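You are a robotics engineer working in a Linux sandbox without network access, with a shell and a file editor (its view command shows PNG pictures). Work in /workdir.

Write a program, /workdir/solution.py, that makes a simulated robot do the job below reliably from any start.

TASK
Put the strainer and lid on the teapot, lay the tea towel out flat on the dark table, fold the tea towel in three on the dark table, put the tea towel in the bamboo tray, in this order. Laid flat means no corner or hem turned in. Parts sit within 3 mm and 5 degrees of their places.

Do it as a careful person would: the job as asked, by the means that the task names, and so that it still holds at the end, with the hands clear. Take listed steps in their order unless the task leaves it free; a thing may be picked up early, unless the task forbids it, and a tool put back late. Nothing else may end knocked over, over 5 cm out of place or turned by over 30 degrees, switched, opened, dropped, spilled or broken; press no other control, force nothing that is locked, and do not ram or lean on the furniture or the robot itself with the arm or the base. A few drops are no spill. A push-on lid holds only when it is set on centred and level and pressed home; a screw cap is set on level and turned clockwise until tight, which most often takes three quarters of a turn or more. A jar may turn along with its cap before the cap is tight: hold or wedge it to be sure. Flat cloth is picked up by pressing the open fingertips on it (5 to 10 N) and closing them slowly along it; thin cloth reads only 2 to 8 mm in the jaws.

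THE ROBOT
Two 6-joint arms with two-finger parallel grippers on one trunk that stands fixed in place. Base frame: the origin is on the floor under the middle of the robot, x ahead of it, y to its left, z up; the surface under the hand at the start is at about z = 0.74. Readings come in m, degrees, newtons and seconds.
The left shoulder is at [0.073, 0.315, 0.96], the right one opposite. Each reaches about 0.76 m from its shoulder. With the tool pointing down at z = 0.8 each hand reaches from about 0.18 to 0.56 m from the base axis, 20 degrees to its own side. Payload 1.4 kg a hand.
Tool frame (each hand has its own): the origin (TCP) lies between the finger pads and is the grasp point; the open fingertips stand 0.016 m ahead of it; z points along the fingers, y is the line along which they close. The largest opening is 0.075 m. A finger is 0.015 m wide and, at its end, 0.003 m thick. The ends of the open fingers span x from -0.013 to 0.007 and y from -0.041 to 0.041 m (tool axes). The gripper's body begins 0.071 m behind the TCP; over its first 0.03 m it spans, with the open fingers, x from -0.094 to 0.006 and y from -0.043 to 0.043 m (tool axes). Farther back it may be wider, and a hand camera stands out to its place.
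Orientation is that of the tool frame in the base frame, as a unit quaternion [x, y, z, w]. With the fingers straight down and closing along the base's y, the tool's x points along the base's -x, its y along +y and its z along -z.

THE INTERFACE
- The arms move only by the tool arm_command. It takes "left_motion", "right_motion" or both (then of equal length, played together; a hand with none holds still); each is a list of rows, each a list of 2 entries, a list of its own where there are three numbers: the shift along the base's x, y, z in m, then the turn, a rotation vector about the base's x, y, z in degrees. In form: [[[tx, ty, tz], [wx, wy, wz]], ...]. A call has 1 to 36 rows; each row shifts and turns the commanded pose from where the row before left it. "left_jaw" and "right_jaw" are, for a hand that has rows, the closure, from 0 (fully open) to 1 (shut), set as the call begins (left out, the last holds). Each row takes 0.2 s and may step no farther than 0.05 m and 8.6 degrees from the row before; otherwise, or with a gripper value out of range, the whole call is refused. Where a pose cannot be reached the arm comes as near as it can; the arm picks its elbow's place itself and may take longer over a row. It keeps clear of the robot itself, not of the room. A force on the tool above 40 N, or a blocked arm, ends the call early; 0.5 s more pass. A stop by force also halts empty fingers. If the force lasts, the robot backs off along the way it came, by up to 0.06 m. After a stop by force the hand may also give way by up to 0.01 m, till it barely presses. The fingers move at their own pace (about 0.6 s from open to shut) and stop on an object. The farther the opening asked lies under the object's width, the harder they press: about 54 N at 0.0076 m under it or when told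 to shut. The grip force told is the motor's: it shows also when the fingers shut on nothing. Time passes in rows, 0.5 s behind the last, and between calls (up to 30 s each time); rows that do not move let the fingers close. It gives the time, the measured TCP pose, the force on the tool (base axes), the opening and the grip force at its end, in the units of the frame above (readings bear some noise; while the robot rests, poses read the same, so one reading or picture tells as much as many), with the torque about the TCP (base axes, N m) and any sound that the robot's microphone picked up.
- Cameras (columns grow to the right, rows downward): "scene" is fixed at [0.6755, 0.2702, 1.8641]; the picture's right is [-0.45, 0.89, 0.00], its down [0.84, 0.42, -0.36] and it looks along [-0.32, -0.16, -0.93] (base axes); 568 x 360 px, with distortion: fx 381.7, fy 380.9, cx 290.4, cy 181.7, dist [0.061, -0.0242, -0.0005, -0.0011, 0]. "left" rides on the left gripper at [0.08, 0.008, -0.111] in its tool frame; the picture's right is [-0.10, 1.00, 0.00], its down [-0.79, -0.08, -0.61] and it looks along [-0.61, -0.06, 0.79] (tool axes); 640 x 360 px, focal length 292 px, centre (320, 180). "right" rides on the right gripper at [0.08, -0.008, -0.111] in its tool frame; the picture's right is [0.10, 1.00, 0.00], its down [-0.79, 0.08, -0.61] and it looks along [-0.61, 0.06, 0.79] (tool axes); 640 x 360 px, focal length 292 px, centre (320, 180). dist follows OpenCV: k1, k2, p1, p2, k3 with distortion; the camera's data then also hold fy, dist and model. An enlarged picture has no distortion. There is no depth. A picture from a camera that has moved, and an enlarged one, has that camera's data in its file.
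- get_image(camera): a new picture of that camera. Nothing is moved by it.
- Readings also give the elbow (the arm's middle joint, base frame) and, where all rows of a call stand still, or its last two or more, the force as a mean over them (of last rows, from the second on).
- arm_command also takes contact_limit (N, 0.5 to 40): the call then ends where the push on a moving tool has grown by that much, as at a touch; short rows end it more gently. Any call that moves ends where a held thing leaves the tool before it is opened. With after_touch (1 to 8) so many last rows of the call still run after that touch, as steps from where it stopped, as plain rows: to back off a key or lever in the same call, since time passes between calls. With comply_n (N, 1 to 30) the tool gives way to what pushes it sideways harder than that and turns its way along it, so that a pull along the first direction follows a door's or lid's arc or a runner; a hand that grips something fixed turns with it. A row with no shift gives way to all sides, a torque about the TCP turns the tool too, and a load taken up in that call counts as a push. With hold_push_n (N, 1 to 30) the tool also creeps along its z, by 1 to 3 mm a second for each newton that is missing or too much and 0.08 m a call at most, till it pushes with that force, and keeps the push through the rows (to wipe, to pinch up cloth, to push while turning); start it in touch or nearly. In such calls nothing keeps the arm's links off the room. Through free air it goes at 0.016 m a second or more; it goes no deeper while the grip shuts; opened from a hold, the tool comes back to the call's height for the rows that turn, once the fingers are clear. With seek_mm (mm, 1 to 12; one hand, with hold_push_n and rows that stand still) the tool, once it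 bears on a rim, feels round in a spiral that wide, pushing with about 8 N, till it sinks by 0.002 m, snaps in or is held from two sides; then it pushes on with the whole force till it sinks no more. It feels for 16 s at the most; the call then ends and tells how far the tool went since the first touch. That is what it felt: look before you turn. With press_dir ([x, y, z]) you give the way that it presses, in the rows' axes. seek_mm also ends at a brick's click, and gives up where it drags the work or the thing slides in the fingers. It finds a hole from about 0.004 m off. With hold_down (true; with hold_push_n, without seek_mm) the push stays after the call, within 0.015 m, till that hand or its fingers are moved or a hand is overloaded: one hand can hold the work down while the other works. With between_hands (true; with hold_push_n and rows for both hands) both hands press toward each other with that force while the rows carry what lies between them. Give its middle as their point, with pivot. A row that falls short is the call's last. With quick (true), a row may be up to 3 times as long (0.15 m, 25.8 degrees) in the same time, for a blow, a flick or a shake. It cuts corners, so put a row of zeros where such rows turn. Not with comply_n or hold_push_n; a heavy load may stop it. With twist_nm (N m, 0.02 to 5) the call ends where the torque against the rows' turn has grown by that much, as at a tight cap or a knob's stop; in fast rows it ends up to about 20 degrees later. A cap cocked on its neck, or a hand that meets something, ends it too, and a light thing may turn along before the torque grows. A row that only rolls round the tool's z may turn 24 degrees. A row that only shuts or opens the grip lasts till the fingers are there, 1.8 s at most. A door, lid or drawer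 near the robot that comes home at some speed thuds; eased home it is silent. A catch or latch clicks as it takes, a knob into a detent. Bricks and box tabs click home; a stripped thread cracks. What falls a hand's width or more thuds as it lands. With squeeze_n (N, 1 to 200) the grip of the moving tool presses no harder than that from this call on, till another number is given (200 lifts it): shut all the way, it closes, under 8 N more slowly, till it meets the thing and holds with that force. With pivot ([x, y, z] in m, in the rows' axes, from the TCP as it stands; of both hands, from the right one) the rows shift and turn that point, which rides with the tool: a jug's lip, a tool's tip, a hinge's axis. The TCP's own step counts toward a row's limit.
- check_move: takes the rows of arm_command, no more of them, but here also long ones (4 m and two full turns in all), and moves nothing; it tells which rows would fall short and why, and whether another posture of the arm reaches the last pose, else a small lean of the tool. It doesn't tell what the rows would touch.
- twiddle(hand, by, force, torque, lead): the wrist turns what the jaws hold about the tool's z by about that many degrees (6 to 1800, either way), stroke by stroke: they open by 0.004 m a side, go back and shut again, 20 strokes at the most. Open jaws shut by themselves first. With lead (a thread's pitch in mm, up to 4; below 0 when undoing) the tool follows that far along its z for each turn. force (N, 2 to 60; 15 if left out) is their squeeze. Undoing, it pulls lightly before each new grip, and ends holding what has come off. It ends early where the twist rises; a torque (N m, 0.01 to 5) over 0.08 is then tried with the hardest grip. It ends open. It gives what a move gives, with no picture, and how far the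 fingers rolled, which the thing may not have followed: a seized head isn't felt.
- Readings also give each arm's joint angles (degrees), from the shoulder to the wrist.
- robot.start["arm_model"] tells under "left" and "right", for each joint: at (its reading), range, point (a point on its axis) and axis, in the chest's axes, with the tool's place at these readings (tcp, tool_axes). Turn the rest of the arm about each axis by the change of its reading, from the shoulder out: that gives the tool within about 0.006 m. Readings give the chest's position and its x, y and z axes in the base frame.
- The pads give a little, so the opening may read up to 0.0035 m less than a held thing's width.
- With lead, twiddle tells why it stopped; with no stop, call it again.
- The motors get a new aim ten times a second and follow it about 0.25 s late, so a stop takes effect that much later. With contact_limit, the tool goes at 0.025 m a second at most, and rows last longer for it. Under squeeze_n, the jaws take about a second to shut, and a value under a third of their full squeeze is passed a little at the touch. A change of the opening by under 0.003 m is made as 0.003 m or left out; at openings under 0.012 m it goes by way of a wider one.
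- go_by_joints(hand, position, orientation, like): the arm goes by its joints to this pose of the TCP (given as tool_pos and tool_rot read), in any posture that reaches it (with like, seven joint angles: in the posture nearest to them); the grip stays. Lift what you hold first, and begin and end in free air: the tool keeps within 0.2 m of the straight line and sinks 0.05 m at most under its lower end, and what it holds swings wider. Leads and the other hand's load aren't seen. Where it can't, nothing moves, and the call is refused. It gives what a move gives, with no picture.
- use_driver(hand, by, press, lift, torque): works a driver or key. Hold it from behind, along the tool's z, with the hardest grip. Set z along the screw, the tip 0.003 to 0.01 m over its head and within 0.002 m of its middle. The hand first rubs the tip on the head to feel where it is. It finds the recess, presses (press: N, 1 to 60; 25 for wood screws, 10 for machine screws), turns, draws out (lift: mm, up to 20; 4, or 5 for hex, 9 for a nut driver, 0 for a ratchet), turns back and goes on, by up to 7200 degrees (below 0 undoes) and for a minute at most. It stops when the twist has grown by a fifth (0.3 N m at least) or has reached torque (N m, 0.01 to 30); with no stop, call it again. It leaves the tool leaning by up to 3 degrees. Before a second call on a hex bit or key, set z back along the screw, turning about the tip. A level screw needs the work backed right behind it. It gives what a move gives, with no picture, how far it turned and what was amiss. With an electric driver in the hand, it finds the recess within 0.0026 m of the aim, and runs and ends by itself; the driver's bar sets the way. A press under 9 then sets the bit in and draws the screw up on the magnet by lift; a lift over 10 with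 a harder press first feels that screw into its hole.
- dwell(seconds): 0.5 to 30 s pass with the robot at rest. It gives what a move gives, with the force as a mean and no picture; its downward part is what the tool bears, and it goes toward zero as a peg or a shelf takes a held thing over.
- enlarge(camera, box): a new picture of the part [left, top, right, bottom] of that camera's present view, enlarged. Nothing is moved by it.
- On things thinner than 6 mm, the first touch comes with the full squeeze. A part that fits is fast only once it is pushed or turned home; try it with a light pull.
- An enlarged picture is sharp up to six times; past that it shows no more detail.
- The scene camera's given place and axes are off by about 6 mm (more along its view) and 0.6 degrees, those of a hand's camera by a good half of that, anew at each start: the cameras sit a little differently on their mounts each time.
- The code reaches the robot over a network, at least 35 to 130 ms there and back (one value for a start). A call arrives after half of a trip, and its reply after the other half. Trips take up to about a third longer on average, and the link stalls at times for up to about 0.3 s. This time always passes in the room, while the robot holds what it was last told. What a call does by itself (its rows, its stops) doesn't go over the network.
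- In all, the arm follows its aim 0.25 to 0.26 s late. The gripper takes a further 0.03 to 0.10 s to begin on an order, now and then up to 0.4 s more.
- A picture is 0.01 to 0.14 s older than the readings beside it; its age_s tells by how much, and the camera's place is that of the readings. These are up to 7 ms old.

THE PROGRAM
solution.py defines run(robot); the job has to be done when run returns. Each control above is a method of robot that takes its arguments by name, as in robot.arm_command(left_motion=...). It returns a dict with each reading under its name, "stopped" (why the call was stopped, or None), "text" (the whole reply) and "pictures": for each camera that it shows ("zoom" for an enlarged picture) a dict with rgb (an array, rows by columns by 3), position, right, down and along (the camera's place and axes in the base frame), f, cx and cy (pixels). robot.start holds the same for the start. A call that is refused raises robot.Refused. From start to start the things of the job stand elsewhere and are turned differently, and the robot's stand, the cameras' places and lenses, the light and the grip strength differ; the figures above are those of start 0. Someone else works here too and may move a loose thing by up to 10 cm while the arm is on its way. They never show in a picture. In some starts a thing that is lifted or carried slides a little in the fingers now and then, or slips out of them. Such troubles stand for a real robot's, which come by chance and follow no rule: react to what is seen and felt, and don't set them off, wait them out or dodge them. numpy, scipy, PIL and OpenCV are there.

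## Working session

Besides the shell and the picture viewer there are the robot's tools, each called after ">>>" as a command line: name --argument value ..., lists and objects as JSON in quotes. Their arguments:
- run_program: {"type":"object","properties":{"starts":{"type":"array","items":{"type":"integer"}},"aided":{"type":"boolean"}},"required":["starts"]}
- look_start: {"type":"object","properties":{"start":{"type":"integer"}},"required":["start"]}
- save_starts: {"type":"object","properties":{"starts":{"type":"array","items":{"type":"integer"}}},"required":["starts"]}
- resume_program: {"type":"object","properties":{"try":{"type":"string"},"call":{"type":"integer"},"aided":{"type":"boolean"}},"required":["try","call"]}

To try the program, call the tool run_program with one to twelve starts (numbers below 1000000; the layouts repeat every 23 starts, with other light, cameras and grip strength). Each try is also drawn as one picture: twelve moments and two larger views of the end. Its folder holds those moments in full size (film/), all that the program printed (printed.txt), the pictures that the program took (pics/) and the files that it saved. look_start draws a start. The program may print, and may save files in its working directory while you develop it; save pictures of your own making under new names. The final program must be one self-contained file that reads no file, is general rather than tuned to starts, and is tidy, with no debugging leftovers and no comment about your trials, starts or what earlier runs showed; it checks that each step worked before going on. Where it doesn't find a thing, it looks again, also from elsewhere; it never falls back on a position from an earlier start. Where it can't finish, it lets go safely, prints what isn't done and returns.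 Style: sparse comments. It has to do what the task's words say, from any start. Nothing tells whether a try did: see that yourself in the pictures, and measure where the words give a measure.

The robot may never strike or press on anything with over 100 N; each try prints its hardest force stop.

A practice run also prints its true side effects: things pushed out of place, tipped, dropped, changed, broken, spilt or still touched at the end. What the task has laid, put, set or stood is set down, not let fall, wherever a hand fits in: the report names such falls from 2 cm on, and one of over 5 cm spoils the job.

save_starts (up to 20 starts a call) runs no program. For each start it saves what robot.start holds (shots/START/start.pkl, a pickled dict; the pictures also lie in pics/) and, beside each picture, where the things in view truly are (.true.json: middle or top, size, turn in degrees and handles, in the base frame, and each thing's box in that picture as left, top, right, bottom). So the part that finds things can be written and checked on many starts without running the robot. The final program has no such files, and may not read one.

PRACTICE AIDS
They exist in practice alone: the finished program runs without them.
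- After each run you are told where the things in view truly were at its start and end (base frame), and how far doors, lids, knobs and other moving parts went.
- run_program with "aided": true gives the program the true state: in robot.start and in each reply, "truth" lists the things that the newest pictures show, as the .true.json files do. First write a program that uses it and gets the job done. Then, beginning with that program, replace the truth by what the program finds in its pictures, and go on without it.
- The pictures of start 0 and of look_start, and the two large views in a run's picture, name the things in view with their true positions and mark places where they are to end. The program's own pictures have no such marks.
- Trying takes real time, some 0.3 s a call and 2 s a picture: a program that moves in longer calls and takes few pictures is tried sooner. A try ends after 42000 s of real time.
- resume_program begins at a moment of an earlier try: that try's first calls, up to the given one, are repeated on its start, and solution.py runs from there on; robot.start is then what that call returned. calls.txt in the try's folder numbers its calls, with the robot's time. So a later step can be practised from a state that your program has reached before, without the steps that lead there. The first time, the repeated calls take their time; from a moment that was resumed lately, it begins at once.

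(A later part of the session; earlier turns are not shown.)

```bash
cd /workdir; cat src/d_room.py src/e_shape.py
```

```text
class Room:
    """What stands on the table, as the scene camera shows it."""

    RIM = TABLE + 0.022
    POT_TOP = TABLE + 0.076

    def __init__(self):
        self.near = self.far = self.ends = None
        self.tray = self.pot = None
        self.pot_axis = np.array([1.0, 0.0])
        self.loose, self.parts, self.suspects, self.pot_top = {"strainer", "lid"}, {}, {}, self.POT_TOP
        self.cloth = np.zeros((0, 2))

    def survey(self, view):
        """Finds the table, the tray and the tea things; returns their names."""
        grid = Grid([0.0, -1.0], [1.1, 1.0], 0.002)
        colours = Colours(view.rgb)

        def flat(image, z):
            return view.sample(image.astype(np.float32), grid.points(z))

        def parts(mask, z, least):
            return blobs(flat(mask, z) > 0.5, least / grid.cell ** 2)

        core = (flat(colours.wood, TABLE) > 0.99) & (abs(grid.points()[..., :2] - [0.53, 0]) < [0.2, 0.45]).all(-1)
        warm, leafy = (np.median(flat(image, TABLE)[core]) for image in (colours.warm, colours.leafy))
        for top in parts(morph(colours.wood & (colours.leafy < leafy + 0.035) | colours.bamboo, cv2.MORPH_OPEN, 2), TABLE, 0.15)[:1]:
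            xs, ys = (grid.low[k] + grid.cell * np.nonzero(count > share * count.max())[0]
                      for k, count, share in ((0, top.sum(1), 0.55), (1, top.sum(0), 0.4)))
            self.near, self.far, self.ends = xs[0], max(xs[-1], xs[0] + 0.5), ys[[0, -1]]
        if self.near is None:
            return []
        seen = {}
        for tray in parts(morph(colours.bamboo, cv2.MORPH_CLOSE, 2), self.RIM - 0.006, 0.07)[:1]:
            middle, size, angle = cv2.minAreaRect(grid.place(np.argwhere(tray)).astype(np.float32))
            axis = heading(angle if size[0] > size[1] else angle + 90)
            seen["tray"], self.tray = middle, (np.array(middle), axis * np.sign(axis[0]), np.array([max(size), min(size)]) / 2)
        green = morph(colours.leafy > leafy + 0.11, cv2.MORPH_CLOSE, 1) & (colours.warm < warm - 0.12) & (colours.light > 3.2)
        for name, z, radii in (("pot", 0.045, (0.042, 0.065)), ("lid", 0.015, (0.016, 0.036))):
            for blob in parts(green, TABLE + z, 0.001):
                blob = ndimage.binary_fill_holes(morph(blob, cv2.MORPH_CLOSE, 4))
                depth = cv2.distanceTransform(blob.astype(np.uint8), cv2.DIST_L2, 5) * grid.cell
                if name == "lid" and self.pot is not None:
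                    depth = depth * (norm(grid.points()[..., :2] - self.pot) > 0.07)
                middle = grid.place(np.argwhere(depth >= 0.85 * depth.max()).mean(0))
                if radii[0] < depth.max() < radii[1] and self.on_table(middle) > -0.01 and name not in seen:
                    seen[name] = middle
                    if name == "pot":
                        spread = grid.place(np.argwhere(blob)) - middle
                        self.pot, self.pot_axis = middle, np.linalg.eigh(spread.T @ spread)[1][:, 1]
        grey = flat((colours.warm < warm - 0.15) & ~morph(green, cv2.MORPH_OPEN, 1), TABLE + 0.06)
        cloth = flat(morph(colours.blue, cv2.MORPH_OPEN, 1), TABLE + 0.06)
        self.cloth = grid.place(np.argwhere(flat(morph(colours.blue, cv2.MORPH_OPEN, 1), TABLE + 0.01) > 0.5))
        light = flat(np.log(view.rgb.mean(2) + 1), TABLE + 0.06)
        r = norm(np.indices((61, 61)).T - 30) * grid.cell

        def mean(image, low, high):
            ring = np.float32((r > low) & (r < high))
            return cv2.filter2D(image, -1, ring / ring.sum())

        flange = np.clip(mean(light, 0.023, 0.028) - mean(light, 0.014, 0.02), 0, 0.3) / 0.3
        score = mean(grey, 0.01, 0.028) * (0.85 + 0.3 * flange) - 0.3 * mean(grey, 0.033, 0.044) - mean(grey, 0.044, 0.06)
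        score = (score - 3 * mean(cloth, 0, 0.028)) * (self.on_table(grid.points()) > -0.01)
        self.suspects = {"strainer": [], "lid": [seen["lid"]] if "lid" in seen else []}
        while score.max() > 0.25 and len(self.suspects["strainer"]) < 4:
            place = grid.place(np.unravel_index(score.argmax(), score.shape))
            score[norm(grid.points()[..., :2] - place) < 0.05] = 0
            self.suspects["strainer"].append(place)
            seen.setdefault("strainer", place)
        self.parts = {name: at(seen[name], TABLE + top) for name, top in (("strainer", 0.06), ("lid", 0.035))
                      if name in seen and name in self.loose}
        return list(seen)

    def lift(self, name):
        self.loose.discard(name)
        self.parts.pop(name, None)

    def on_table(self, p):
        """Level distance inward from the table's nearest edge."""
        return np.min([p[..., 0] - self.near, self.far - p[..., 0], p[..., 1] - self.ends[0], self.ends[1] - p[..., 1]], 0)

    def off_tray(self, p):
        """Level distance from the tray's rim, below zero inside it."""
        middle, axis, half = self.tray
        d = abs((p[..., :2] - middle) @ np.array([axis, left_of(axis)]).T) - half
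        return norm(np.maximum(d, 0)) + np.minimum(d.max(-1), 0)

    def solids(self):
        """Upright cylinders (middle, radius, top) round the tea things."""
        pot = [(self.pot, 0.053, self.POT_TOP + 0.005), (self.pot, 0.032, self.pot_top)]
        pot += [(self.pot + s * self.pot_axis * 0.072, 0.025, self.POT_TOP) for s in (1, -1)]
        return pot + [(p[:2], 0.033, p[2]) for p in self.parts.values()]

    def off_things(self, p):
        return np.min([norm(p[..., :2] - middle) - radius for middle, radius, _ in self.solids()], 0)

    def free(self, p):
        """Level distance from anything on the table, and from its edge."""
        return min(self.on_table(p), self.off_things(p), self.off_tray(p), norm(self.cloth - p[:2]).min(initial=1) - 0.015)

    def clearance(self, p):
        """Distance of points from the table, the wall behind it, the robot's stand and the things."""
        x, y, z = np.moveaxis(p, -1, 0)
        columns = [(norm(p[..., :2] - middle) - radius, top) for middle, radius, top in self.solids()]
        columns += [(abs(self.off_tray(p) + 0.003) - 0.003, self.RIM), (np.maximum(x - 0.13, abs(y) - 0.4), 0.92)]
        gaps = [np.hypot(np.maximum(d, 0), np.maximum(z - top, 0)) + np.minimum(np.maximum(d, z - top), 0)
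                for d, top in columns]
        return np.min(gaps + [z - TABLE, self.far - x], 0)


class Planner:
    """Chooses how a hand is turned along a path of its fingertips."""

    BODY = np.array([[x, y, -0.082, 0.012] for x in (-0.085, -0.044, -0.003) for y in (-0.04, 0.04)]
                    + [[-0.02, y, -0.035, 0.012] for y in (-0.025, 0.025)]
                    + [[0.085, 0, -0.115, 0.025], [0.035, 0, -0.13, 0.015]]
                    + [[-0.044, 0, z, 0.04] for z in (-0.125, -0.175)])
    TRANSIT = 0.93

    def __init__(self, rig, room):
        self.rig, self.room = rig, room
        self.angles = np.array([(yaw, lean) for yaw in range(-180, 180, 5) for lean in (-36, -24, -12, 0, 10, 20, 30, 38)])
        self.level = np.array([tool(yaw, lean) for yaw, lean in self.angles])
        tilts = [turn(tilt * at(heading(side - 90), 0)) for tilt in range(10, 130, 10)
                 for side in (0, 12, -12, 25, -25, 50, -50, 90, -90, 135, -135, 180) if tilt < 100 or abs(side) < 30]
        spins = [turn([0, 0, s * spin]) for spin in (0, 15, 30, 45, 65, 90, 120, 150) for s in (1, -1)][1:]
        self.changes = np.array([tilt @ spin for tilt in [np.eye(3)] + tilts for spin in spins])

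    def strain(self, hand, tip, rots, other=None):
        """Joint angles, and a cost that is over one where limits, things or the other hand are in the way."""
        arm = self.rig.arms[hand]
        pos = tip - TIP * rots[..., 2]
        error = self.rig.drift[hand].predict(tip, tool(bearing(tip[:2] - arm.base), 20))[0]
        q, margin = arm.margin(pos - error[3:] / 1000, turn(-error[:3]) @ rots)
        body = pos[..., None, :] + self.BODY[:, :3] @ np.swapaxes(rots, -1, -2)
        gap = (self.room.clearance(body) - self.BODY[:, 3]).min(-1)
        cost = over(-margin, -9, 7) + over(-gap, -0.018, 0.012) + over(-gap, -0.009, 0.002)
        if other is not None:
            side = (body - (tip + other) / 2) @ unit((tip - other) * [1, 1, 0]) - self.BODY[:, 3]
            apart = self.off_arm(OTHER[hand], other, body) - self.BODY[:, 3]
            cost = cost + over(-side.min(-1), -0.02, 0.012) + over(-side[..., -1], -0.08, 0.012) + over(-apart.min(-1), -0.11, 0.015)
        return q, cost

    def off_arm(self, hand, tip, p):
        """Level distance of points from an arm that reaches to a tip."""
        base = self.rig.arms[hand].base
        line, p = tip[..., :2] - base, p[..., :2] - base
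        return norm(p - np.clip(dot(p, line) / dot(line, line), 0, 1)[..., None] * line)

    def grips(self, spots, slack=30.0):
        """Turns for pinches at (place, closing direction), clear of things and of each other; and their cost."""
        rots, total = {}, 0
        for hand, (spot, closing) in spots.items():
            other = at(spots[OTHER[hand]][0], TABLE) if len(spots) == 2 else None
            askew = abs(wrap(2 * (self.angles[:, 0] + 90 - bearing(closing)))) / 2
            (q, low), (_, high) = (self.strain(hand, at(spot, z), self.level, other) for z in (TABLE, TABLE + 0.06))
            fingers = at(spot, 0) + self.level @ [0, 1, 0] * np.linspace(-0.022, 0.022, 5)[:, None, None]
            rim = over(-abs(self.room.off_tray(fingers) + 0.003).min(0), -0.021, 0.003)
            things = over(-self.room.off_things(fingers).min(0), -0.02, 0.004)
            cost = (askew / slack) ** 2 + (self.angles[:, 1] / 45) ** 2 + (q[:, 5] / 200) ** 2 + 2 * (low + high) + rim + things
            rots[hand], total = self.level[cost.argmin()], total + cost.min()
        return rots, total

    def route(self, hand, tips, wishes, others, end=None):
        """Poses through the tips that work the wrist little and keep near the wished turns."""
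        best, joints, back = np.zeros(1), self.rig.arms[hand].solve(*self.rig.reading(hand))[0][None], []
        for k, (tip, wish, other) in enumerate(zip(tips, wishes, others)):
            outward = turn([0, 0, bearing(tip[:2] - self.rig.arms[hand].base)])
            rots = end[None] if end is not None and k == len(tips) - 1 else outward @ self.changes @ outward.T @ wish
            q, cost = self.strain(hand, tip, rots, other)
            cost = 4 * cost + 0.5 * (3 - np.einsum("nij,ij->n", rots, wish))
            keep = np.argsort(cost)[:500]
            total = best[:, None] + (((joints[:, None] - q[keep]) / 45) ** 2).sum(-1) + cost[keep]
            best, joints = total.min(0), q[keep]
            back.append((rots[keep], total.argmin(0)))
        path, k = [], best.argmin()
        for tip, (rots, previous) in zip(tips[::-1], back[::-1]):
            path.append((tip - TIP * rots[k][:, 2], rots[k]))
            k = previous[k]
        return path[::-1]

    def paths(self, tips, ends, exact=False):
        """Poses that take the fingertips through their points while the hands turn toward the given ends."""
        tips = {h: np.r_[[self.rig.tip(h)], points] for h, points in tips.items()}
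        legs = np.max([norm(np.diff(points, axis=0)) for points in tips.values()], 0)
        knots = np.concatenate([k + np.arange(1, n + 1) / n for k, n in enumerate(np.ceil(legs / 0.09 + 1e-6))])
        share = np.interp(knots, range(len(legs) + 1), np.r_[0, np.cumsum(legs + 1e-6)])
        tips = {h: np.stack([np.interp(knots, range(len(points)), c) for c in points.T], 1) for h, points in tips.items()}
        paths = {}
        for h, points in tips.items():
            start = self.rig.rot(h)
            change = turn_of(ends[h] @ start.T)
            wishes = [turn(change * s) @ start for s in share / share[-1]]
            paths[h] = self.route(h, points, wishes, tips.get(OTHER[h], [None] * len(points)), ends[h] if exact else None)
        return paths

    def follow(self, tips, ends, exact=False, **options):
        return self.rig.move(self.paths(tips, ends, exact), **options)

    def travel(self, goals, **options):
        """Brings hands over the things on the table to poses given as (fingertips, turn); False if one doesn't get there."""
        tips = {}
        for h, (tip, _) in goals.items():
            here = self.rig.tip(h)
            far = norm(tip[:2] - here[:2]) > 0.03
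            tips[h] = [at(p, max(p[2], self.TRANSIT)) if far else p for p in (here, tip)] + [tip]
        self.follow(tips, {h: rot for h, (_, rot) in goals.items()}, exact=True, **options)
        self.rig.settle(goals)
        return all(norm(self.rig.tip(h) - tip) < 0.035 for h, (tip, _) in goals.items())

    def park(self, hands=HANDS, way=0):
        """Takes hands out of the scene camera's way, to one of several places."""
        goals = {h: self.rig.polar(h, *Rig.ASIDE[way % 3], 0.97) for h in hands}
        goals = {h: goal for h, goal in goals.items() if norm(goal[0] - self.rig.tip(h)) > 0.04}
        if goals:
            self.travel(goals)


Corner = collections.namedtuple("Corner", "tip inward trust flat")


class Shape:
    """The towel as seen from above: its outline, and the corners that stick out."""

    PERIOD, STRIPE = 0.0424, 0.0175

    def __init__(self, view, grid):
        self.grid = grid
        points = grid.points(TABLE + 0.003)
        colours = Colours(view.rgb, 0.6)
        blue = view.sample(morph(colours.blue, cv2.MORPH_OPEN, 1).astype(np.float32), points) > 0.5
        near = cv2.distanceTransform((~blue).astype(np.uint8), cv2.DIST_L2, 5) * grid.cell < 0.017
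        pale = view.sample(white_or_blue(colours).astype(np.float32), points) > 0.5
        parts = blobs(morph(morph(near & pale, cv2.MORPH_OPEN, 1), cv2.MORPH_CLOSE, 2))
        self.mask = ndimage.binary_fill_holes(parts[0]) if parts else np.zeros(grid.shape, bool)
        self.area = self.mask.sum() * grid.cell ** 2
        if not parts:
            return
        warm = view.sample(colours.warm, points)
        white, dark = np.percentile(warm[self.mask], [88, 6])
        self.dye = np.clip((white - warm) / (white - dark), 0, 1).astype(np.float32)
        contour = cv2.findContours(self.mask.astype(np.uint8), cv2.RETR_EXTERNAL, cv2.CHAIN_APPROX_NONE)[0][0]
        self.outline = grid.place(contour[:, 0, ::-1])
        self.hull = self.outline[cv2.convexHull(self.outline.astype(np.float32), returnPoints=False)[:, 0]]
        self.cells = grid.place(np.argwhere(self.mask))
        self.middle = self.cells.mean(0)

    def about(self, point, radius):
        return self.cells[norm(self.cells - point) < radius]

    def weave(self, t):
        return np.clip(0.5 + (self.STRIPE / 2 - abs(t % self.PERIOD - self.PERIOD / 2)) / 0.004, 0, 1) / 2

    def likeness(self, tip, inward):
        """How well a free corner of the woven pattern fits near a tip (0 to 1), with its place and bisector."""
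        ab = Grid([-0.0051, -0.0051], [0.035, 0.035], 0.0026).points()[..., :2].reshape(-1, 2) + 0.0012
        inside = ab.min(1) > 0
        dye = self.weave(ab).sum(1)
        weight = np.exp(-norm(ab) / 0.02)
        cover = blur(self.mask, 0.7)

        def misfit(v):
            hems = heading(v[..., 2:4]) * v[..., 4:6, None]
            p = v[..., None, :2] / 1000 + ab @ hems
            seen = self.grid.read(cover, p)
            wrong = np.where(inside, seen * (2 * (self.grid.read(self.dye, p) - dye)) ** 2 + (1 - seen) ** 2, seen ** 2)
            warp = ((v[..., 3] - v[..., 2] - 90) / 130) ** 2 + 0.5 * ((v[..., 4:6] - 1) ** 2).sum(-1)
            return np.minimum(wrong, 1) @ weight / weight.sum() + warp

        best = np.r_[tip * 1000, bearing(inward) - 45, bearing(inward) + 45, 1, 1]
        spread = np.array([3, 3, 18, 18, 0.08, 0.08])
        draw = np.random.default_rng(0)
        for _ in range(9):
            trials = best + draw.normal(size=(150, 6)) * spread
            elite = trials[np.argsort(misfit(trials))[:12]]
            best, spread = elite.mean(0), 0.5 * elite.std(0) + 0.45 * spread
        return 1 - float(misfit(best)), best[:2] / 1000, heading(best[2:4].mean())

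    def share(self, radius):
        """For each point of the outline, the part of a disc about it that is cloth."""
        kernel = disc(int(radius / self.grid.cell)).astype(np.float32)
        return self.grid.read(cv2.filter2D(self.mask.astype(np.float32), -1, kernel / kernel.sum()), self.outline)

    def corners(self):
        """Points that stick out, each with the way into the cloth and the chance that it is a true corner."""
        wide, close = self.share(0.016), self.share(0.006)
        found = []
        for k in np.argsort(wide):
            tip = self.outline[k]
            around = norm(self.outline - tip) < 0.008
            if wide[k] > 0.43 or wide[k] > wide[around].min() or any(norm(tip - c.tip) < 0.016 for c in found):
                continue
            inward = unit(self.about(tip, 0.03).mean(0) - tip)
            like, place, bisector = self.likeness(tip, inward)
            like -= 0.6 * max(0, close[around].min() - 0.36)
            white = 1 - np.clip(2 * self.grid.read(self.dye, self.about(tip, 0.008)).mean(), 0, 1)
            narrow = np.clip((0.3 - len(self.about(tip, 0.04)) * self.grid.cell ** 2 / (np.pi * 0.04 ** 2)) / 0.15, 0, 1)
            trust = max(np.clip((like - 0.78) / 0.18, 0, 1), 0.1 + (0.2 + 0.45 * white) * narrow)
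            found.append(Corner(place, bisector, trust, True) if like > 0.9 else Corner(tip, inward, trust, False))
        return found

    def hemmed(self, a, b):
        """Whether one straight hem runs between two corners."""
        gaps = norm(np.linspace(a.tip, b.tip, 20)[:, None] - self.outline[::2]).min(1)
        along = unit(b.tip - a.tip)
        square = all(abs(abs(c.inward @ along) - 0.7) < 0.2 for c in (a, b))
        return a.flat and b.flat and square and gaps.max() < 0.015

    def extreme(self, direction):
        return self.hull[np.argmax(self.hull @ direction)]

    def ends(self, axis):
        """The left and the right corner at the end to which the axis points."""
        return {h: self.extreme(axis + SIDE[h] * left_of(axis) * np.sign(axis[0])) for h in HANDS}

    def box_corners(self):
        axis = self.box()[1]
        ways = [unit(a * axis + b * left_of(axis)) for a in (1, -1) for b in (1, -1)]
        return [Corner(self.extreme(way), -way, 0.6, False) for way in ways]

    def faults(self):
        """For cloth that lies nearly flat, the corners that are turned in; None if it is far from flat."""
        _, _, length, width = self.box()
        if self.area < 0.112 or not (0.395 < length < 0.445 and 0.28 < width < 0.325):
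            return None
        good = [c.tip for c in self.corners() if c.flat]
        faults = [c for c in self.box_corners() if not any(norm(c.tip - tip) < 0.01 for tip in good)]
        return faults if faults or self.area > 0.96 * cv2.contourArea(self.hull.astype(np.float32)) else None

    def box(self):
        """The tightest rectangle round the cloth: middle, long axis, length and width."""
        middle, size, angle = cv2.minAreaRect(self.hull.astype(np.float32))
        axis = heading(angle if size[0] > size[1] else angle + 90)
        return np.array(middle), axis * np.sign(axis[0]), max(size), min(size)
```

```bash
cd /workdir; cat src/f_teapot.py src/z_run.py exp/_dev.py exp/e15.py exp/e16.py
```

```text
# Heights are those of a part's first edge: over the table, over its seat's first edge, and of the fingertips over it.
Part = collections.namedtuple("Part", "name shape top seat standing seated depth grip width fallen rests")


class Teapot:
    """Puts the strainer and the lid on the teapot with the left hand."""

    PARTS = (Part("strainer", STRAINER, FLANGE, POT, 0.06, 0.01, 0.05, -0.008, 0.057, FALLEN_STRAINER, (84.5, 180)),
             Part("lid", LID, LID, FLANGE, 0.0115, 0.004, 0.0075, 0.0105, 0.017, FALLEN_LID, (138,)))
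    HAND = "left"
    SQUARE = np.array([[1, 1, 0], [1, -1, 0], [-1, 1, 0], [-1, -1, 0]])

    def __init__(self, rig, room, planner):
        self.rig, self.room, self.planner = rig, room, planner
        self.stack = 0.0

    def survey(self, attempt=0):
        self.planner.park(way=attempt)
        self.room.survey(self.rig.look("scene"))

    def look(self, middle, pot=None, size=0.042):
        points = [middle + size * self.SQUARE] + ([] if pot is None else [pot - 0.03 * UP + 0.048 * self.SQUARE])
        return self.rig.close_up(self.HAND, np.concatenate(points))

    def home(self, part):
        return at(self.room.pot, self.room.POT_TOP + self.stack + part.seated)

    def locate(self, part, attempt):
        """Looks for a part on the table and on the pot, however it lies."""
        room, fits = self.room, []
        room.loose.add(part.name)
        self.survey(attempt)
        spots = room.suspects[part.name]
        for spot in spots + [room.pot] * all(norm(p - room.pot) > 0.04 for p in spots):
            seen = at(spot, TABLE + part.standing)
            view = self.rig.close_up("scene", seen + 0.07 * self.SQUARE)
            if norm(spot - room.pot) < 0.04:
                axes = [tilted(tilt, yaw) for tilt in range(12, 61, 12) for yaw in range(0, 360, 20)]
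                guesses = [(self.home(part), UP)] + [(self.home(part) + (part.depth - 0.005) * axis, axis) for axis in axes]
                found = part.fallen.poses(view, guesses, 0.02, 0.003)
            else:
                axes = [tilted(tilt, yaw) for tilt in part.rests for yaw in range(0, 360 if tilt < 180 else 1, 12)]
                guesses = [(UP, part.standing)] + [(axis, part.fallen.lowest(axis)) for axis in axes]
                guesses = [(view.point(view.pixel(seen), TABLE + z - part.depth / 2 * axis[2]) + part.depth / 2 * axis, axis)
                           for axis, z in guesses]
                found = part.fallen.poses(view, guesses, 0.02)
            green = Colours(view.rgb).green
            fits += [fit for fit in found if (green[part.fallen.cover(view, fit)].mean() > 0.4) == (part.name == "lid")][:1]
            if fits and fits[-1].share > 0.45:
                break
        if not any(fit.share > 0.25 for fit in fits):
            raise Mishap
        return max(fits, key=lambda fit: fit.share)

    def grip_pose(self, part, middle, rot):
        """The tool's place with the fingertips' lowest corner at the part's grip height."""
        return middle + (part.grip + 0.007 * abs(rot[2, 0])) * UP + 0.004 * rot[:, 2] * [1, 1, 0] - TIP * rot[:, 2]

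    def costs(self, tip, rise, rots):
        (q, low), (_, high) = (self.planner.strain(self.HAND, tip + z * UP, rots) for z in (0, rise))
        return low + high + (q[..., 5] / 200) ** 2

    def turns(self, part, here, there, leans=(0, 10, 20, 30, 38)):
        """The hand's turns for taking a part and for setting it down, at one lean; and their cost."""
        rots = np.array([[tool(yaw, lean) for yaw in range(-180, 180, 5)] for lean in leans])
        first, last = self.costs(here + part.grip * UP, 0.05, rots), self.costs(there + part.grip * UP, part.depth + 0.02, rots)
        total = first.min(1) + last.min(1) + (np.array(leans) / 60) ** 2
        k = total.argmin()
        return rots[k, first[k].argmin()], rots[k, last[k].argmin()], total[k]

    def nudge(self, pos, rot):
        """Moves the command by what the hand lacks of a pose."""
        here, turned = self.rig.pose(self.HAND)
        n = int(max(norm(pos - here) / 0.02, norm(turn_of(rot @ turned.T)) / 5)) + 1
        return self.rig.send({self.HAND: [((pos - here) / n, turn_of(rot @ turned.T) / n)] * n})

    def holds(self, width):
        return abs(self.rig.width(self.HAND) - width) < 0.005

    def let_go(self):
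        self.rig.jaws({self.HAND: max(0, 1 - (self.rig.width(self.HAND) + 0.025) / 0.075)}, rows=2)
        self.rig.settle([self.HAND])
        self.rig.shift({self.HAND: 0.04 * UP})

    def hover(self, pos, rot):
        if not self.planner.travel({self.HAND: (pos + TIP * rot[:, 2] + 0.045 * UP, rot)}, jaws={self.HAND: 0}):
            raise Mishap
        self.rig.sight(self.HAND)

    def grip(self, part, width):
        self.rig.jaws({self.HAND: 1}, rows=3, squeeze_n=30)
        if not self.holds(width):
            self.let_go()
            raise Mishap
        self.rig.settle([self.HAND])
        self.room.lift(part.name)

    def take(self, part, fit, rot):
        """Grips a nearly upright part that was seen near a pose; returns its true pose."""
        shape = part.shape if fit.middle[2] < Room.POT_TOP else part.top
        self.hover(self.grip_pose(part, fit.middle, rot), rot)
        for reach in (0.016, 0.006, 0.004, 0.004):
            fit = shape.find(self.look(fit.middle), fit.middle, fit.axis, reach, 2 if shape is part.shape else 6, least=0.5)
            if not fit:
                self.rig.shift({self.HAND: 0.04 * UP})
                raise Mishap
            if norm(self.grip_pose(part, fit.middle, rot) - self.rig.pos(self.HAND)) < 0.0018:
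                break
            self.nudge(self.grip_pose(part, fit.middle, rot), rot)
        self.grip(part, part.width)
        return fit

    def inside(self, fit):
        """The place and the axis of the held part in the tool's frame."""
        pos, rot = self.rig.pose(self.HAND)
        return [(fit.middle - pos) @ rot, fit.axis @ rot]

    def align(self, part, inside, shapes, seat, height, slack):
        """Brings the held part level to a height over a seat, by sight; returns both middles, or None."""
        rig, hand = self.rig, self.HAND
        for k in range(10):
            if not self.holds(part.width):
                raise Mishap
            pos, rot = rig.pose(hand)
            view = self.look(pos + rot @ inside[0], seat)
            pos, rot = rig.pose(hand)
            tries = (shapes[0].find(view, pos + rot @ inside[0], rot @ turn([0, tilt, 0]) @ inside[1], play=4, least=least)
                     for least in (0.6, 0.45) for tilt in (0, 7, -7, 15, -15))
            held = next(filter(None, tries), None)
            found = held and shapes[1].find(view, seat, reach=0.006 if k else 0.014, hidden=shapes[0].cover(view, held))
            if not found or rig.reading(hand)[0][2] - rig.aim[hand][0][2] > 0.02:
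                return None
            seat, inside[:] = found.middle, self.inside(held)
            level = np.degrees(np.cross(held.axis, UP))
            miss = seat + height * UP - held.middle
            if norm(miss[:2]) < slack + 0.00012 * k and abs(miss[2]) < 0.003 and norm(level) < 1.5:
                return held.middle, seat
            self.nudge(seat + height * UP + turn(level) @ (pos - held.middle), turn(level) @ rot)
        return None

    def lower(self, pos, rot):
        """Lowers the hand to a pose; False if it stops short."""
        for _ in range(2):
            if not self.nudge(pos, rot) and self.rig.pos(self.HAND)[2] < pos[2] + 0.005:
                return True
        return False

    def insert(self, part, inside, middle, seat):
        """Lowers an aligned part into its seat and centres it on the pot; returns the middle of the pot's mouth, or None."""
        pos, rot = self.rig.pose(self.HAND)
        home = pos + seat + part.seated * UP - middle
        stops = [part.depth - 0.012, 0.01] if part.seat is POT else [0.002]
        if not all(self.lower(home + height * UP, rot) for height in stops):
            return None
        centred = self.align(part, inside, (part.top, BELLY), seat - self.stack * UP, self.stack + part.seated + 0.0015, 0.0007)
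        return centred and centred[1:]

    def set_down(self, inside, spot, rot):
        """Carries the held part to a place on the table and lets go."""
        rig, hand = self.rig, self.HAND
        tip = spot + rot @ (TIP * UP - inside[0])
        rig.shift({hand: 0.05 * UP})
        self.planner.travel({hand: (tip + 0.025 * UP, rot)})
        rig.move({hand: [(tip - TIP * rot[:, 2] - 0.004 * UP, rot)]}, step=0.008)
        self.let_go()

    def free_spots(self, part, middle):
        """Free places near a part, each with the cost of bringing it home from there."""
        self.room.lift(part.name)
        spots = [at(middle[:2] + r * heading(a), TABLE + part.standing) for r in (0.06, 0.11, 0.17) for a in range(0, 360, 45)]
        return [(self.turns(part, p, self.home(part))[2] + norm(p - middle), p) for p in spots if self.room.free(p) > 0.045]

    def move_aside(self, part, fit, cost):
        """Moves a part to a free place from which it is easier to bring home, if there is one."""
        plans = [(self.turns(part, fit.middle, p, (-30, -20, -10, 0, 20)), onward, p) for onward, p in self.free_spots(part, fit.middle)]
        plans = [(turns[2] + onward, turns, p) for turns, onward, p in plans if turns[2] + onward < cost - 1]
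        if not plans:
            return None
        _, (first, last, _), spot = min(plans, key=lambda plan: plan[0])
        self.set_down(self.inside(self.take(part, fit, first)), spot, last)
        return fit._replace(middle=spot)

    def swing(self, part, fit, spots):
        """For a fallen part: the tool's place and turn for a grip on its rim, a place for it, and the turn that rights it."""
        leans, yaws = np.arange(-45, 56, 5), np.arange(-180, 180, 10)
        lasts = np.array([[tool(yaw, lean) for yaw in yaws] for lean in leans])
        tilt = min(np.degrees(np.arccos(fit.axis[2])), 84)
        rim = fit.middle - part.seated / 2 * fit.axis
        rim[2] = max(rim[2], TABLE + 0.016)
        height = part.standing - 0.01 if fit.axis[2] > -0.3 else 0.024
        ends = np.array([onward + self.costs(at(p, TABLE + height), 0.03, lasts) for onward, p in spots])
        plans = []
        for sign in (1, -1):
            firsts = np.array([tool(bearing(sign * fit.axis), lean) for lean in leans])
            total = (self.costs(rim - 0.005 * UP, 0.05, firsts)[:, None] + ends.min((0, 2))
                     + ((tilt - sign * (leans - leans[:, None])) / 10) ** 2 + ((leans[:, None] ** 2 + leans ** 2) / 60 ** 2))
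            i, j = np.unravel_index(total.argmin(), total.shape)
            k, yaw = np.unravel_index(ends[:, j].argmin(), ends[:, j].shape)
            plans.append((total.min(), rim + firsts[i] @ [0.003, 0, 0.007 - TIP], firsts[i], spots[k][1], lasts[j, yaw]))
        return min(plans, key=lambda plan: plan[0])

    def set_upright(self, part, fit):
        """Takes a fallen part by its rim, swings it toward upright and sets it down."""
        spots = sorted(self.free_spots(part, fit.middle), key=lambda spot: spot[0])[:6]
        if not spots:
            raise Mishap
        for reach in (0.016, 0.005):
            self.hover(*self.swing(part, fit, spots)[1:3])
            view = self.look(fit.middle - part.depth / 2 * fit.axis, size=0.05)
            tilts = np.array(list(itertools.product((-9, 0, 9), repeat=2))) @ Round.frame(fit.axis)
            fit = part.fallen.poses(view, [(fit.middle, turn(tilt) @ fit.axis) for tilt in tilts], reach, 0.005)[0]
            if fit.share < 0.3:
                raise Mishap
        _, pos, first, spot, last = self.swing(part, fit, spots)
        self.rig.move({self.HAND: [(pos + 0.045 * UP, first), (pos, first)]}, step=0.015)
        self.nudge(pos, first)
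        self.grip(part, 0.057)
        inside = self.inside(fit)
        self.set_down(inside, at(spot, TABLE + max(part.fallen.lowest(last @ inside[1]), part.standing * (last @ inside[1])[2])), last)

    def check(self, part, mouth):
        """How a part lies on the pot, and how far from its place; no pose if it isn't there."""
        home = mouth + (self.stack + part.seated) * UP
        view = self.look(home, mouth)
        top = part.top.find(view, home, play=4)
        pot = top and BELLY.find(view, mouth, hidden=part.top.cover(view, top))
        if not pot:
            return top, np.inf
        self.room.pot = pot.middle[:2]
        miss = top.middle - pot.middle - (self.stack + part.seated) * UP
        return top, max(norm(miss[:2]), abs(miss[2]), 0.04 * norm(top.axis[:2]))

    def put_on(self, part, fit):
        """Takes a part to the teapot; returns how it lies then, if that is known, and how far from its place."""
        rig, hand, room = self.rig, self.HAND, self.room
        first, last, cost = self.turns(part, fit.middle, self.home(part))
        if cost > 2 and fit.middle[2] < room.POT_TOP and (aside := self.move_aside(part, fit, cost)):
            return aside, np.inf
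        fit = self.take(part, fit, first)
        inside = self.inside(fit)
        height = part.seated + part.depth + 0.01
        for attempt in range(3):
            seat = at(room.pot, room.POT_TOP + self.stack)
            tip = seat + height * UP + last @ (TIP * UP - inside[0])
            way = [at(rig.tip(hand), tip[2] + 0.012), tip + 0.012 * UP, tip + 0.002 * UP]
            self.planner.follow({hand: way}, {hand: last}, exact=True, step=0.035)
            rig.settle([hand])
            rig.sight(hand)
            aligned = self.align(part, inside, (part.shape, part.seat), seat, height, 0.001)
            mouth = aligned and self.insert(part, inside, *aligned)
            if mouth:
                self.let_go()
                return self.check(part, *mouth)
            rig.settle([hand])
            self.nudge(at(rig.pos(hand), tip[2] + 0.03), rig.rot(hand))
            if not aligned:
                self.survey(attempt)
                last = turn([0, 0, bearing(room.pot - rig.arms[hand].base) - bearing(seat[:2] - rig.arms[hand].base)]) @ last
        spot = min(self.free_spots(part, fit.middle), key=lambda spot: spot[0], default=(0, fit.middle))[1]
        self.set_down(inside, spot, self.turns(part, spot, self.home(part))[0])
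        return None, np.inf

    def place(self, part):
        """Works until a part sits in its place."""
        room, seated, looks = self.room, 0, itertools.count()
        fit = Fit(1, at(room.parts[part.name], TABLE + part.standing), UP) if part.name in room.parts else None
        for attempt in range(12):
            try:
                fit = fit or self.locate(part, next(looks) // 2)
                if fit.axis[2] < 0.97:
                    fit = self.set_upright(part, fit)
                    continue
                fit, miss = self.put_on(part, fit)
            except Mishap:
                fit, miss = None, np.inf
            if miss < 0.0018 + 0.0004 * min(seated, 2):
                self.stack += part.seated
                room.pot_top = room.POT_TOP + self.stack + (0.024 if part.shape is LID else 0)
                return
            seated += miss < np.inf
        raise Failure(f"the {part.name} is not in its place on the teapot")


def run(robot):
    rig, room = Rig(robot), Room()
    planner = Planner(rig, room)
    teapot, towel = Teapot(rig, room, planner), Towel(rig, room, planner)
    rig.rise()
    room.survey(rig.look("scene"))
    rig.calibrate()
    planner.park(["right"])
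    for part in teapot.PARTS:
        teapot.place(part)
    rig.jaws({teapot.HAND: 0}, squeeze_n=200)
    towel.finish(1500)

import time as _time, json as _json, pickle as _pk, builtins as _b
np.set_printoptions(precision=4, suppress=True, linewidth=200)
_T0=_time.time(); _LOG=[]; _RIG=[]
def print(*a,**k):
    with open('log.txt','a') as f: _b.print(*a,**k,file=f)
def truth(rig,name,reply=None):
    for t in (reply or rig.state).get('truth',[]):
        if t['name']==name: return t
def keep(rig,tag,view,**extra):
    _LOG.append(dict(tag=tag,view=dict(view.__dict__),t=rig.state['t'],call=rig.calls,**extra)); return view
def dump(robot): _pk.dump(dict(log=_LOG,start={k:v for k,v in robot.start.items() if k!='pictures'}),open('log.pkl','wb'))
def rep(rig,tag,hands=HANDS):
    s=rig.state
    print(f"[{tag}] t={s['t']} {(s['stopped'] or '')[:70]}", *[f"| {h[0]}: {rig.tip(h).round(3)} F={rig.force(h).round(0)} w={rig.width(h)*1000:.1f}" for h in hands])
def tow(t):
    if t: print('    truth',np.round(t['own_corners'],3).tolist(),'open',t['lies_open'],'top',t['top_z'])
_call=Rig.call
def _counted(self,name,**a):
    self.calls=getattr(self,'calls',0)+1
    if not _RIG: _RIG.append(self)
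    t0=self.state['t']; r=_call(self,name,**a); self.last=r
    if name=='arm_command':
        with open('moves.txt','a') as f:
            hs=[h for h in HANDS if h+'_motion' in a]
            _b.print(self.calls,f"t={r['t']:.0f} n={len(a[hs[0]+'_motion'])}",*[f"| {h[0]} tip={self.tip(h).round(3)} lag={((self.aim[h][0]+np.sum([x[0] for x in a[h+'_motion']],0)-self.reading(h)[0])*1000).round(0)} z={self.rot(h)[:,2].round(1)} F={self.force(h).round(0)} w={self.width(h)*1000:.1f}/{r[h+'_gripper_force']:.0f}" for h in hs],'STOP '+r['stopped'] if r['stopped'] else '',*['!!'+l for l in r['text'].split('\n') if 'out of reach' in l or 'leant' in l or 'thud' in l],file=f)
    return r
Rig.call=_counted
def _snap(T,tag):
    rig=T.rig; p=np.mean([rig.tip(h) for h in T.grips],0)
    pts=np.array([[p[0]+a,p[1]+b,z] for a in(-.15,.15) for b in(-.22,.22) for z in(TABLE,p[2])])
    keep(rig,'~'+tag,rig.close_up('scene',pts)); rep(rig,tag,list(T.grips))
Towel.snap=_snap
_look=Towel.look
def _klook(T):
    cu=T.rig.close_up; rig=T.rig
    def f(*a):
        v=cu(*a); keep(rig,'held' if T.grips else 'look',v,truth=truth(rig,'tea towel',rig.last),room={k:v for k,v in T.room.__dict__.items() if k!='cloth'}); return v
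    rig.close_up=f
    try: s=_look(T)
    finally: del rig.close_up
    if s:
        fl=s.faults(); print(f"LOOK {sum(e['tag']=='look' for e in _LOG)-1}{'h' if T.grips else ''} t={rig.state['t']:.0f} real={_time.time()-_T0:.0f} call={rig.calls} area={s.area:.3f} box={np.round(s.box()[2:],3)} faults={fl and len(fl)}",'ready' if fl is not None and T.lies_ready(s) else ''); tow(_LOG[-1]['truth'])
    return s
Towel.look=_klook
def _trace(cls,name,after=None,show=lambda r:r):
    f=getattr(cls,name)
    def g(self,*a,**k):
        n=len(_LOG)
        try: r=f(self,*a,**k)
        except Mishap:
            print('  ',name,'MISHAP t',self.rig.state['t']); raise
        print('  ',name,'->',show(r),'t',self.rig.state['t'])
        if cls is Towel and name not in('choose','stretch','pinch','spread_by'):
            for e in [e for e in _LOG[:n] if e['tag']=='look'][-1:]: e['did']=e.get('did','')+name+' '
        if after: after(self,r)
        return r
    setattr(cls,name,g)
def _note(T,pick): _LOG[-1]['pick']={h:tuple(c) for h,c in pick.items()}
_trace(Towel,'choose',_note,lambda r:{h[0]:(c.tip.round(2),round(float(c.trust),2),c.flat) for h,c in r.items()})
_trace(Towel,'stretch',show=lambda r:round(r,3))
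for _n in ('lay_flat','lay','trail_out','fold','stow','put_down'): _trace(Towel,_n)
_jaws=Rig.jaws
def _kjaws(rig,c,**k):
    z0={h:(rig.tip(h)[2],rig.force(h)[2],np.degrees(np.arccos(-rig.rot(h)[2,2])),rig.width(h)) for h in c}
    r=_jaws(rig,c,**k)
    for h in c:
        if c[h]==1: print('    SHUT',h[0],'z=%.3f F=%.0f lean=%.0f open=%.0f'%(*z0[h][:3],z0[h][3]*1000),'w=%.1f'%(rig.width(h)*1000),getattr(rig,'kind',{}).get(h,''))
    return r
Rig.jaws=_kjaws
def _shot(T,hands,k,tag):
    rig=T.rig; rig.kind={h:(k,T.names[h][k],T.flat[h]) for h in hands} if T.names else {}
    for h in hands:
        if T.names and T.flat[h] and tag=='shut':
            v=rig.look(h,[213,100,427,220]); keep(rig,'hand',v,hand=h,kind=rig.kind[h],w=rig.width(h),tip=rig.tip(h))
Towel.shot=_shot; Towel.names=None
_find=Round.find
def _kfind(self,view,middle,*a,least=0.38,**k):
    r=_find(self,view,middle,*a,least=-1,**k); n=[x for x in ('POT','BELLY','FLANGE','STRAINER','LID') if globals()[x] is self][0]
    print('      find',n,((r.middle-middle)*1000).round(1),np.degrees(r.axis[:2]).round(1),round(r.share,2),'' if r.share>least else 'NONE')
    if _RIG and r.share<least+.05 and sum(e['tag']==n for e in _LOG)<12: keep(_RIG[0],n,view,middle=middle,args=(a,k))
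    return r if r.share>least else None
Round.find=_kfind
def tr(rig,tag):
    if 'truth' in rig.robot.start:
        r=rig.call('get_image',camera='scene')
        print('   TEA',tag,'t',rig.state['t'],*[(t['name'][-4:],t['centre'],t['tilt']) for t in r.get('truth',[]) if t['name'] in('teapot','tea strainer','teapot lid')])
for _n in ('take','align','insert','move_aside'): _trace(Teapot,_n)
_trace(Teapot,'put_on',lambda K,r:tr(K.rig,'put'))
_trace(Teapot,'survey',lambda K,r:(print('    ',K.room.parts,K.room.pot),tr(K.rig,'survey')))
_run=run
def guarded(f):
    def run(robot):
        import traceback
        try: f(robot)
        except BaseException: print(traceback.format_exc())
        finally: dump(robot)
    return run
def limit(seconds):
    f=Towel.finish; Towel.finish=lambda T,s:f(T,seconds)
limit(380)
@guarded
def run(robot):
    Towel.variant=int(robot.start['pictures']['scene']['position'][0]*1e4)%2
    _run(robot); print('DONE')
STY=dict(B=(.015,90),T=(.012,0),P=(.014,45),Q=(.014,135),R=(.017,65),S=(.017,115),D=(.027,90))
_rng=np.random.default_rng(int(_time.time()*1e3)%100000)
_pinch=Towel.pinch; _ways=Towel.ways; _made={}
def _w(T,c):
    w=_ways(T,c); _made[id(w)]=c; return w
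def _p(T,ways,*a):
    T.names=None
    if not a:
        T.names={}; T.flat={}
        for h in ways:
            c=_made[id(ways[h])]; rest=[_rng.choice(list(g)) for g in _rng.permutation(['T','PQ','RS','D'])]
            T.names[h]=['B']+rest[:3] if not(T.again and _rng.random()<.5) else rest[:1]+['B']+rest[1:3]
            T.flat[h]=bool(c.flat); ways[h]=[(c.tip+STY[n][0]*c.inward,heading(bearing(c.inward)+STY[n][1])) for n in T.names[h]]
    r=_pinch(T,ways,*a)
    for e in [e for e in _LOG if e['tag']=='look'][-1:]: e['names']=T.names
    return r
Towel.pinch=_p; Towel.ways=_w; Towel.again=False
@guarded
def run(robot):
    seed=int(robot.start['pictures']['scene']['position'][0]*1e4)
    Towel.variant=seed%2
    rig, room = Rig(robot), Room()
    planner = Planner(rig, room); towel=Towel(rig, room, planner)
    rig.rise(); room.survey(rig.look("scene")); rig.calibrate()
    if seed//2%3==0:
        def ready(shape): towel.again=True; return False
        towel.lies_ready=ready; print('RELAY')
    towel.finish(360); print('DONE')
```

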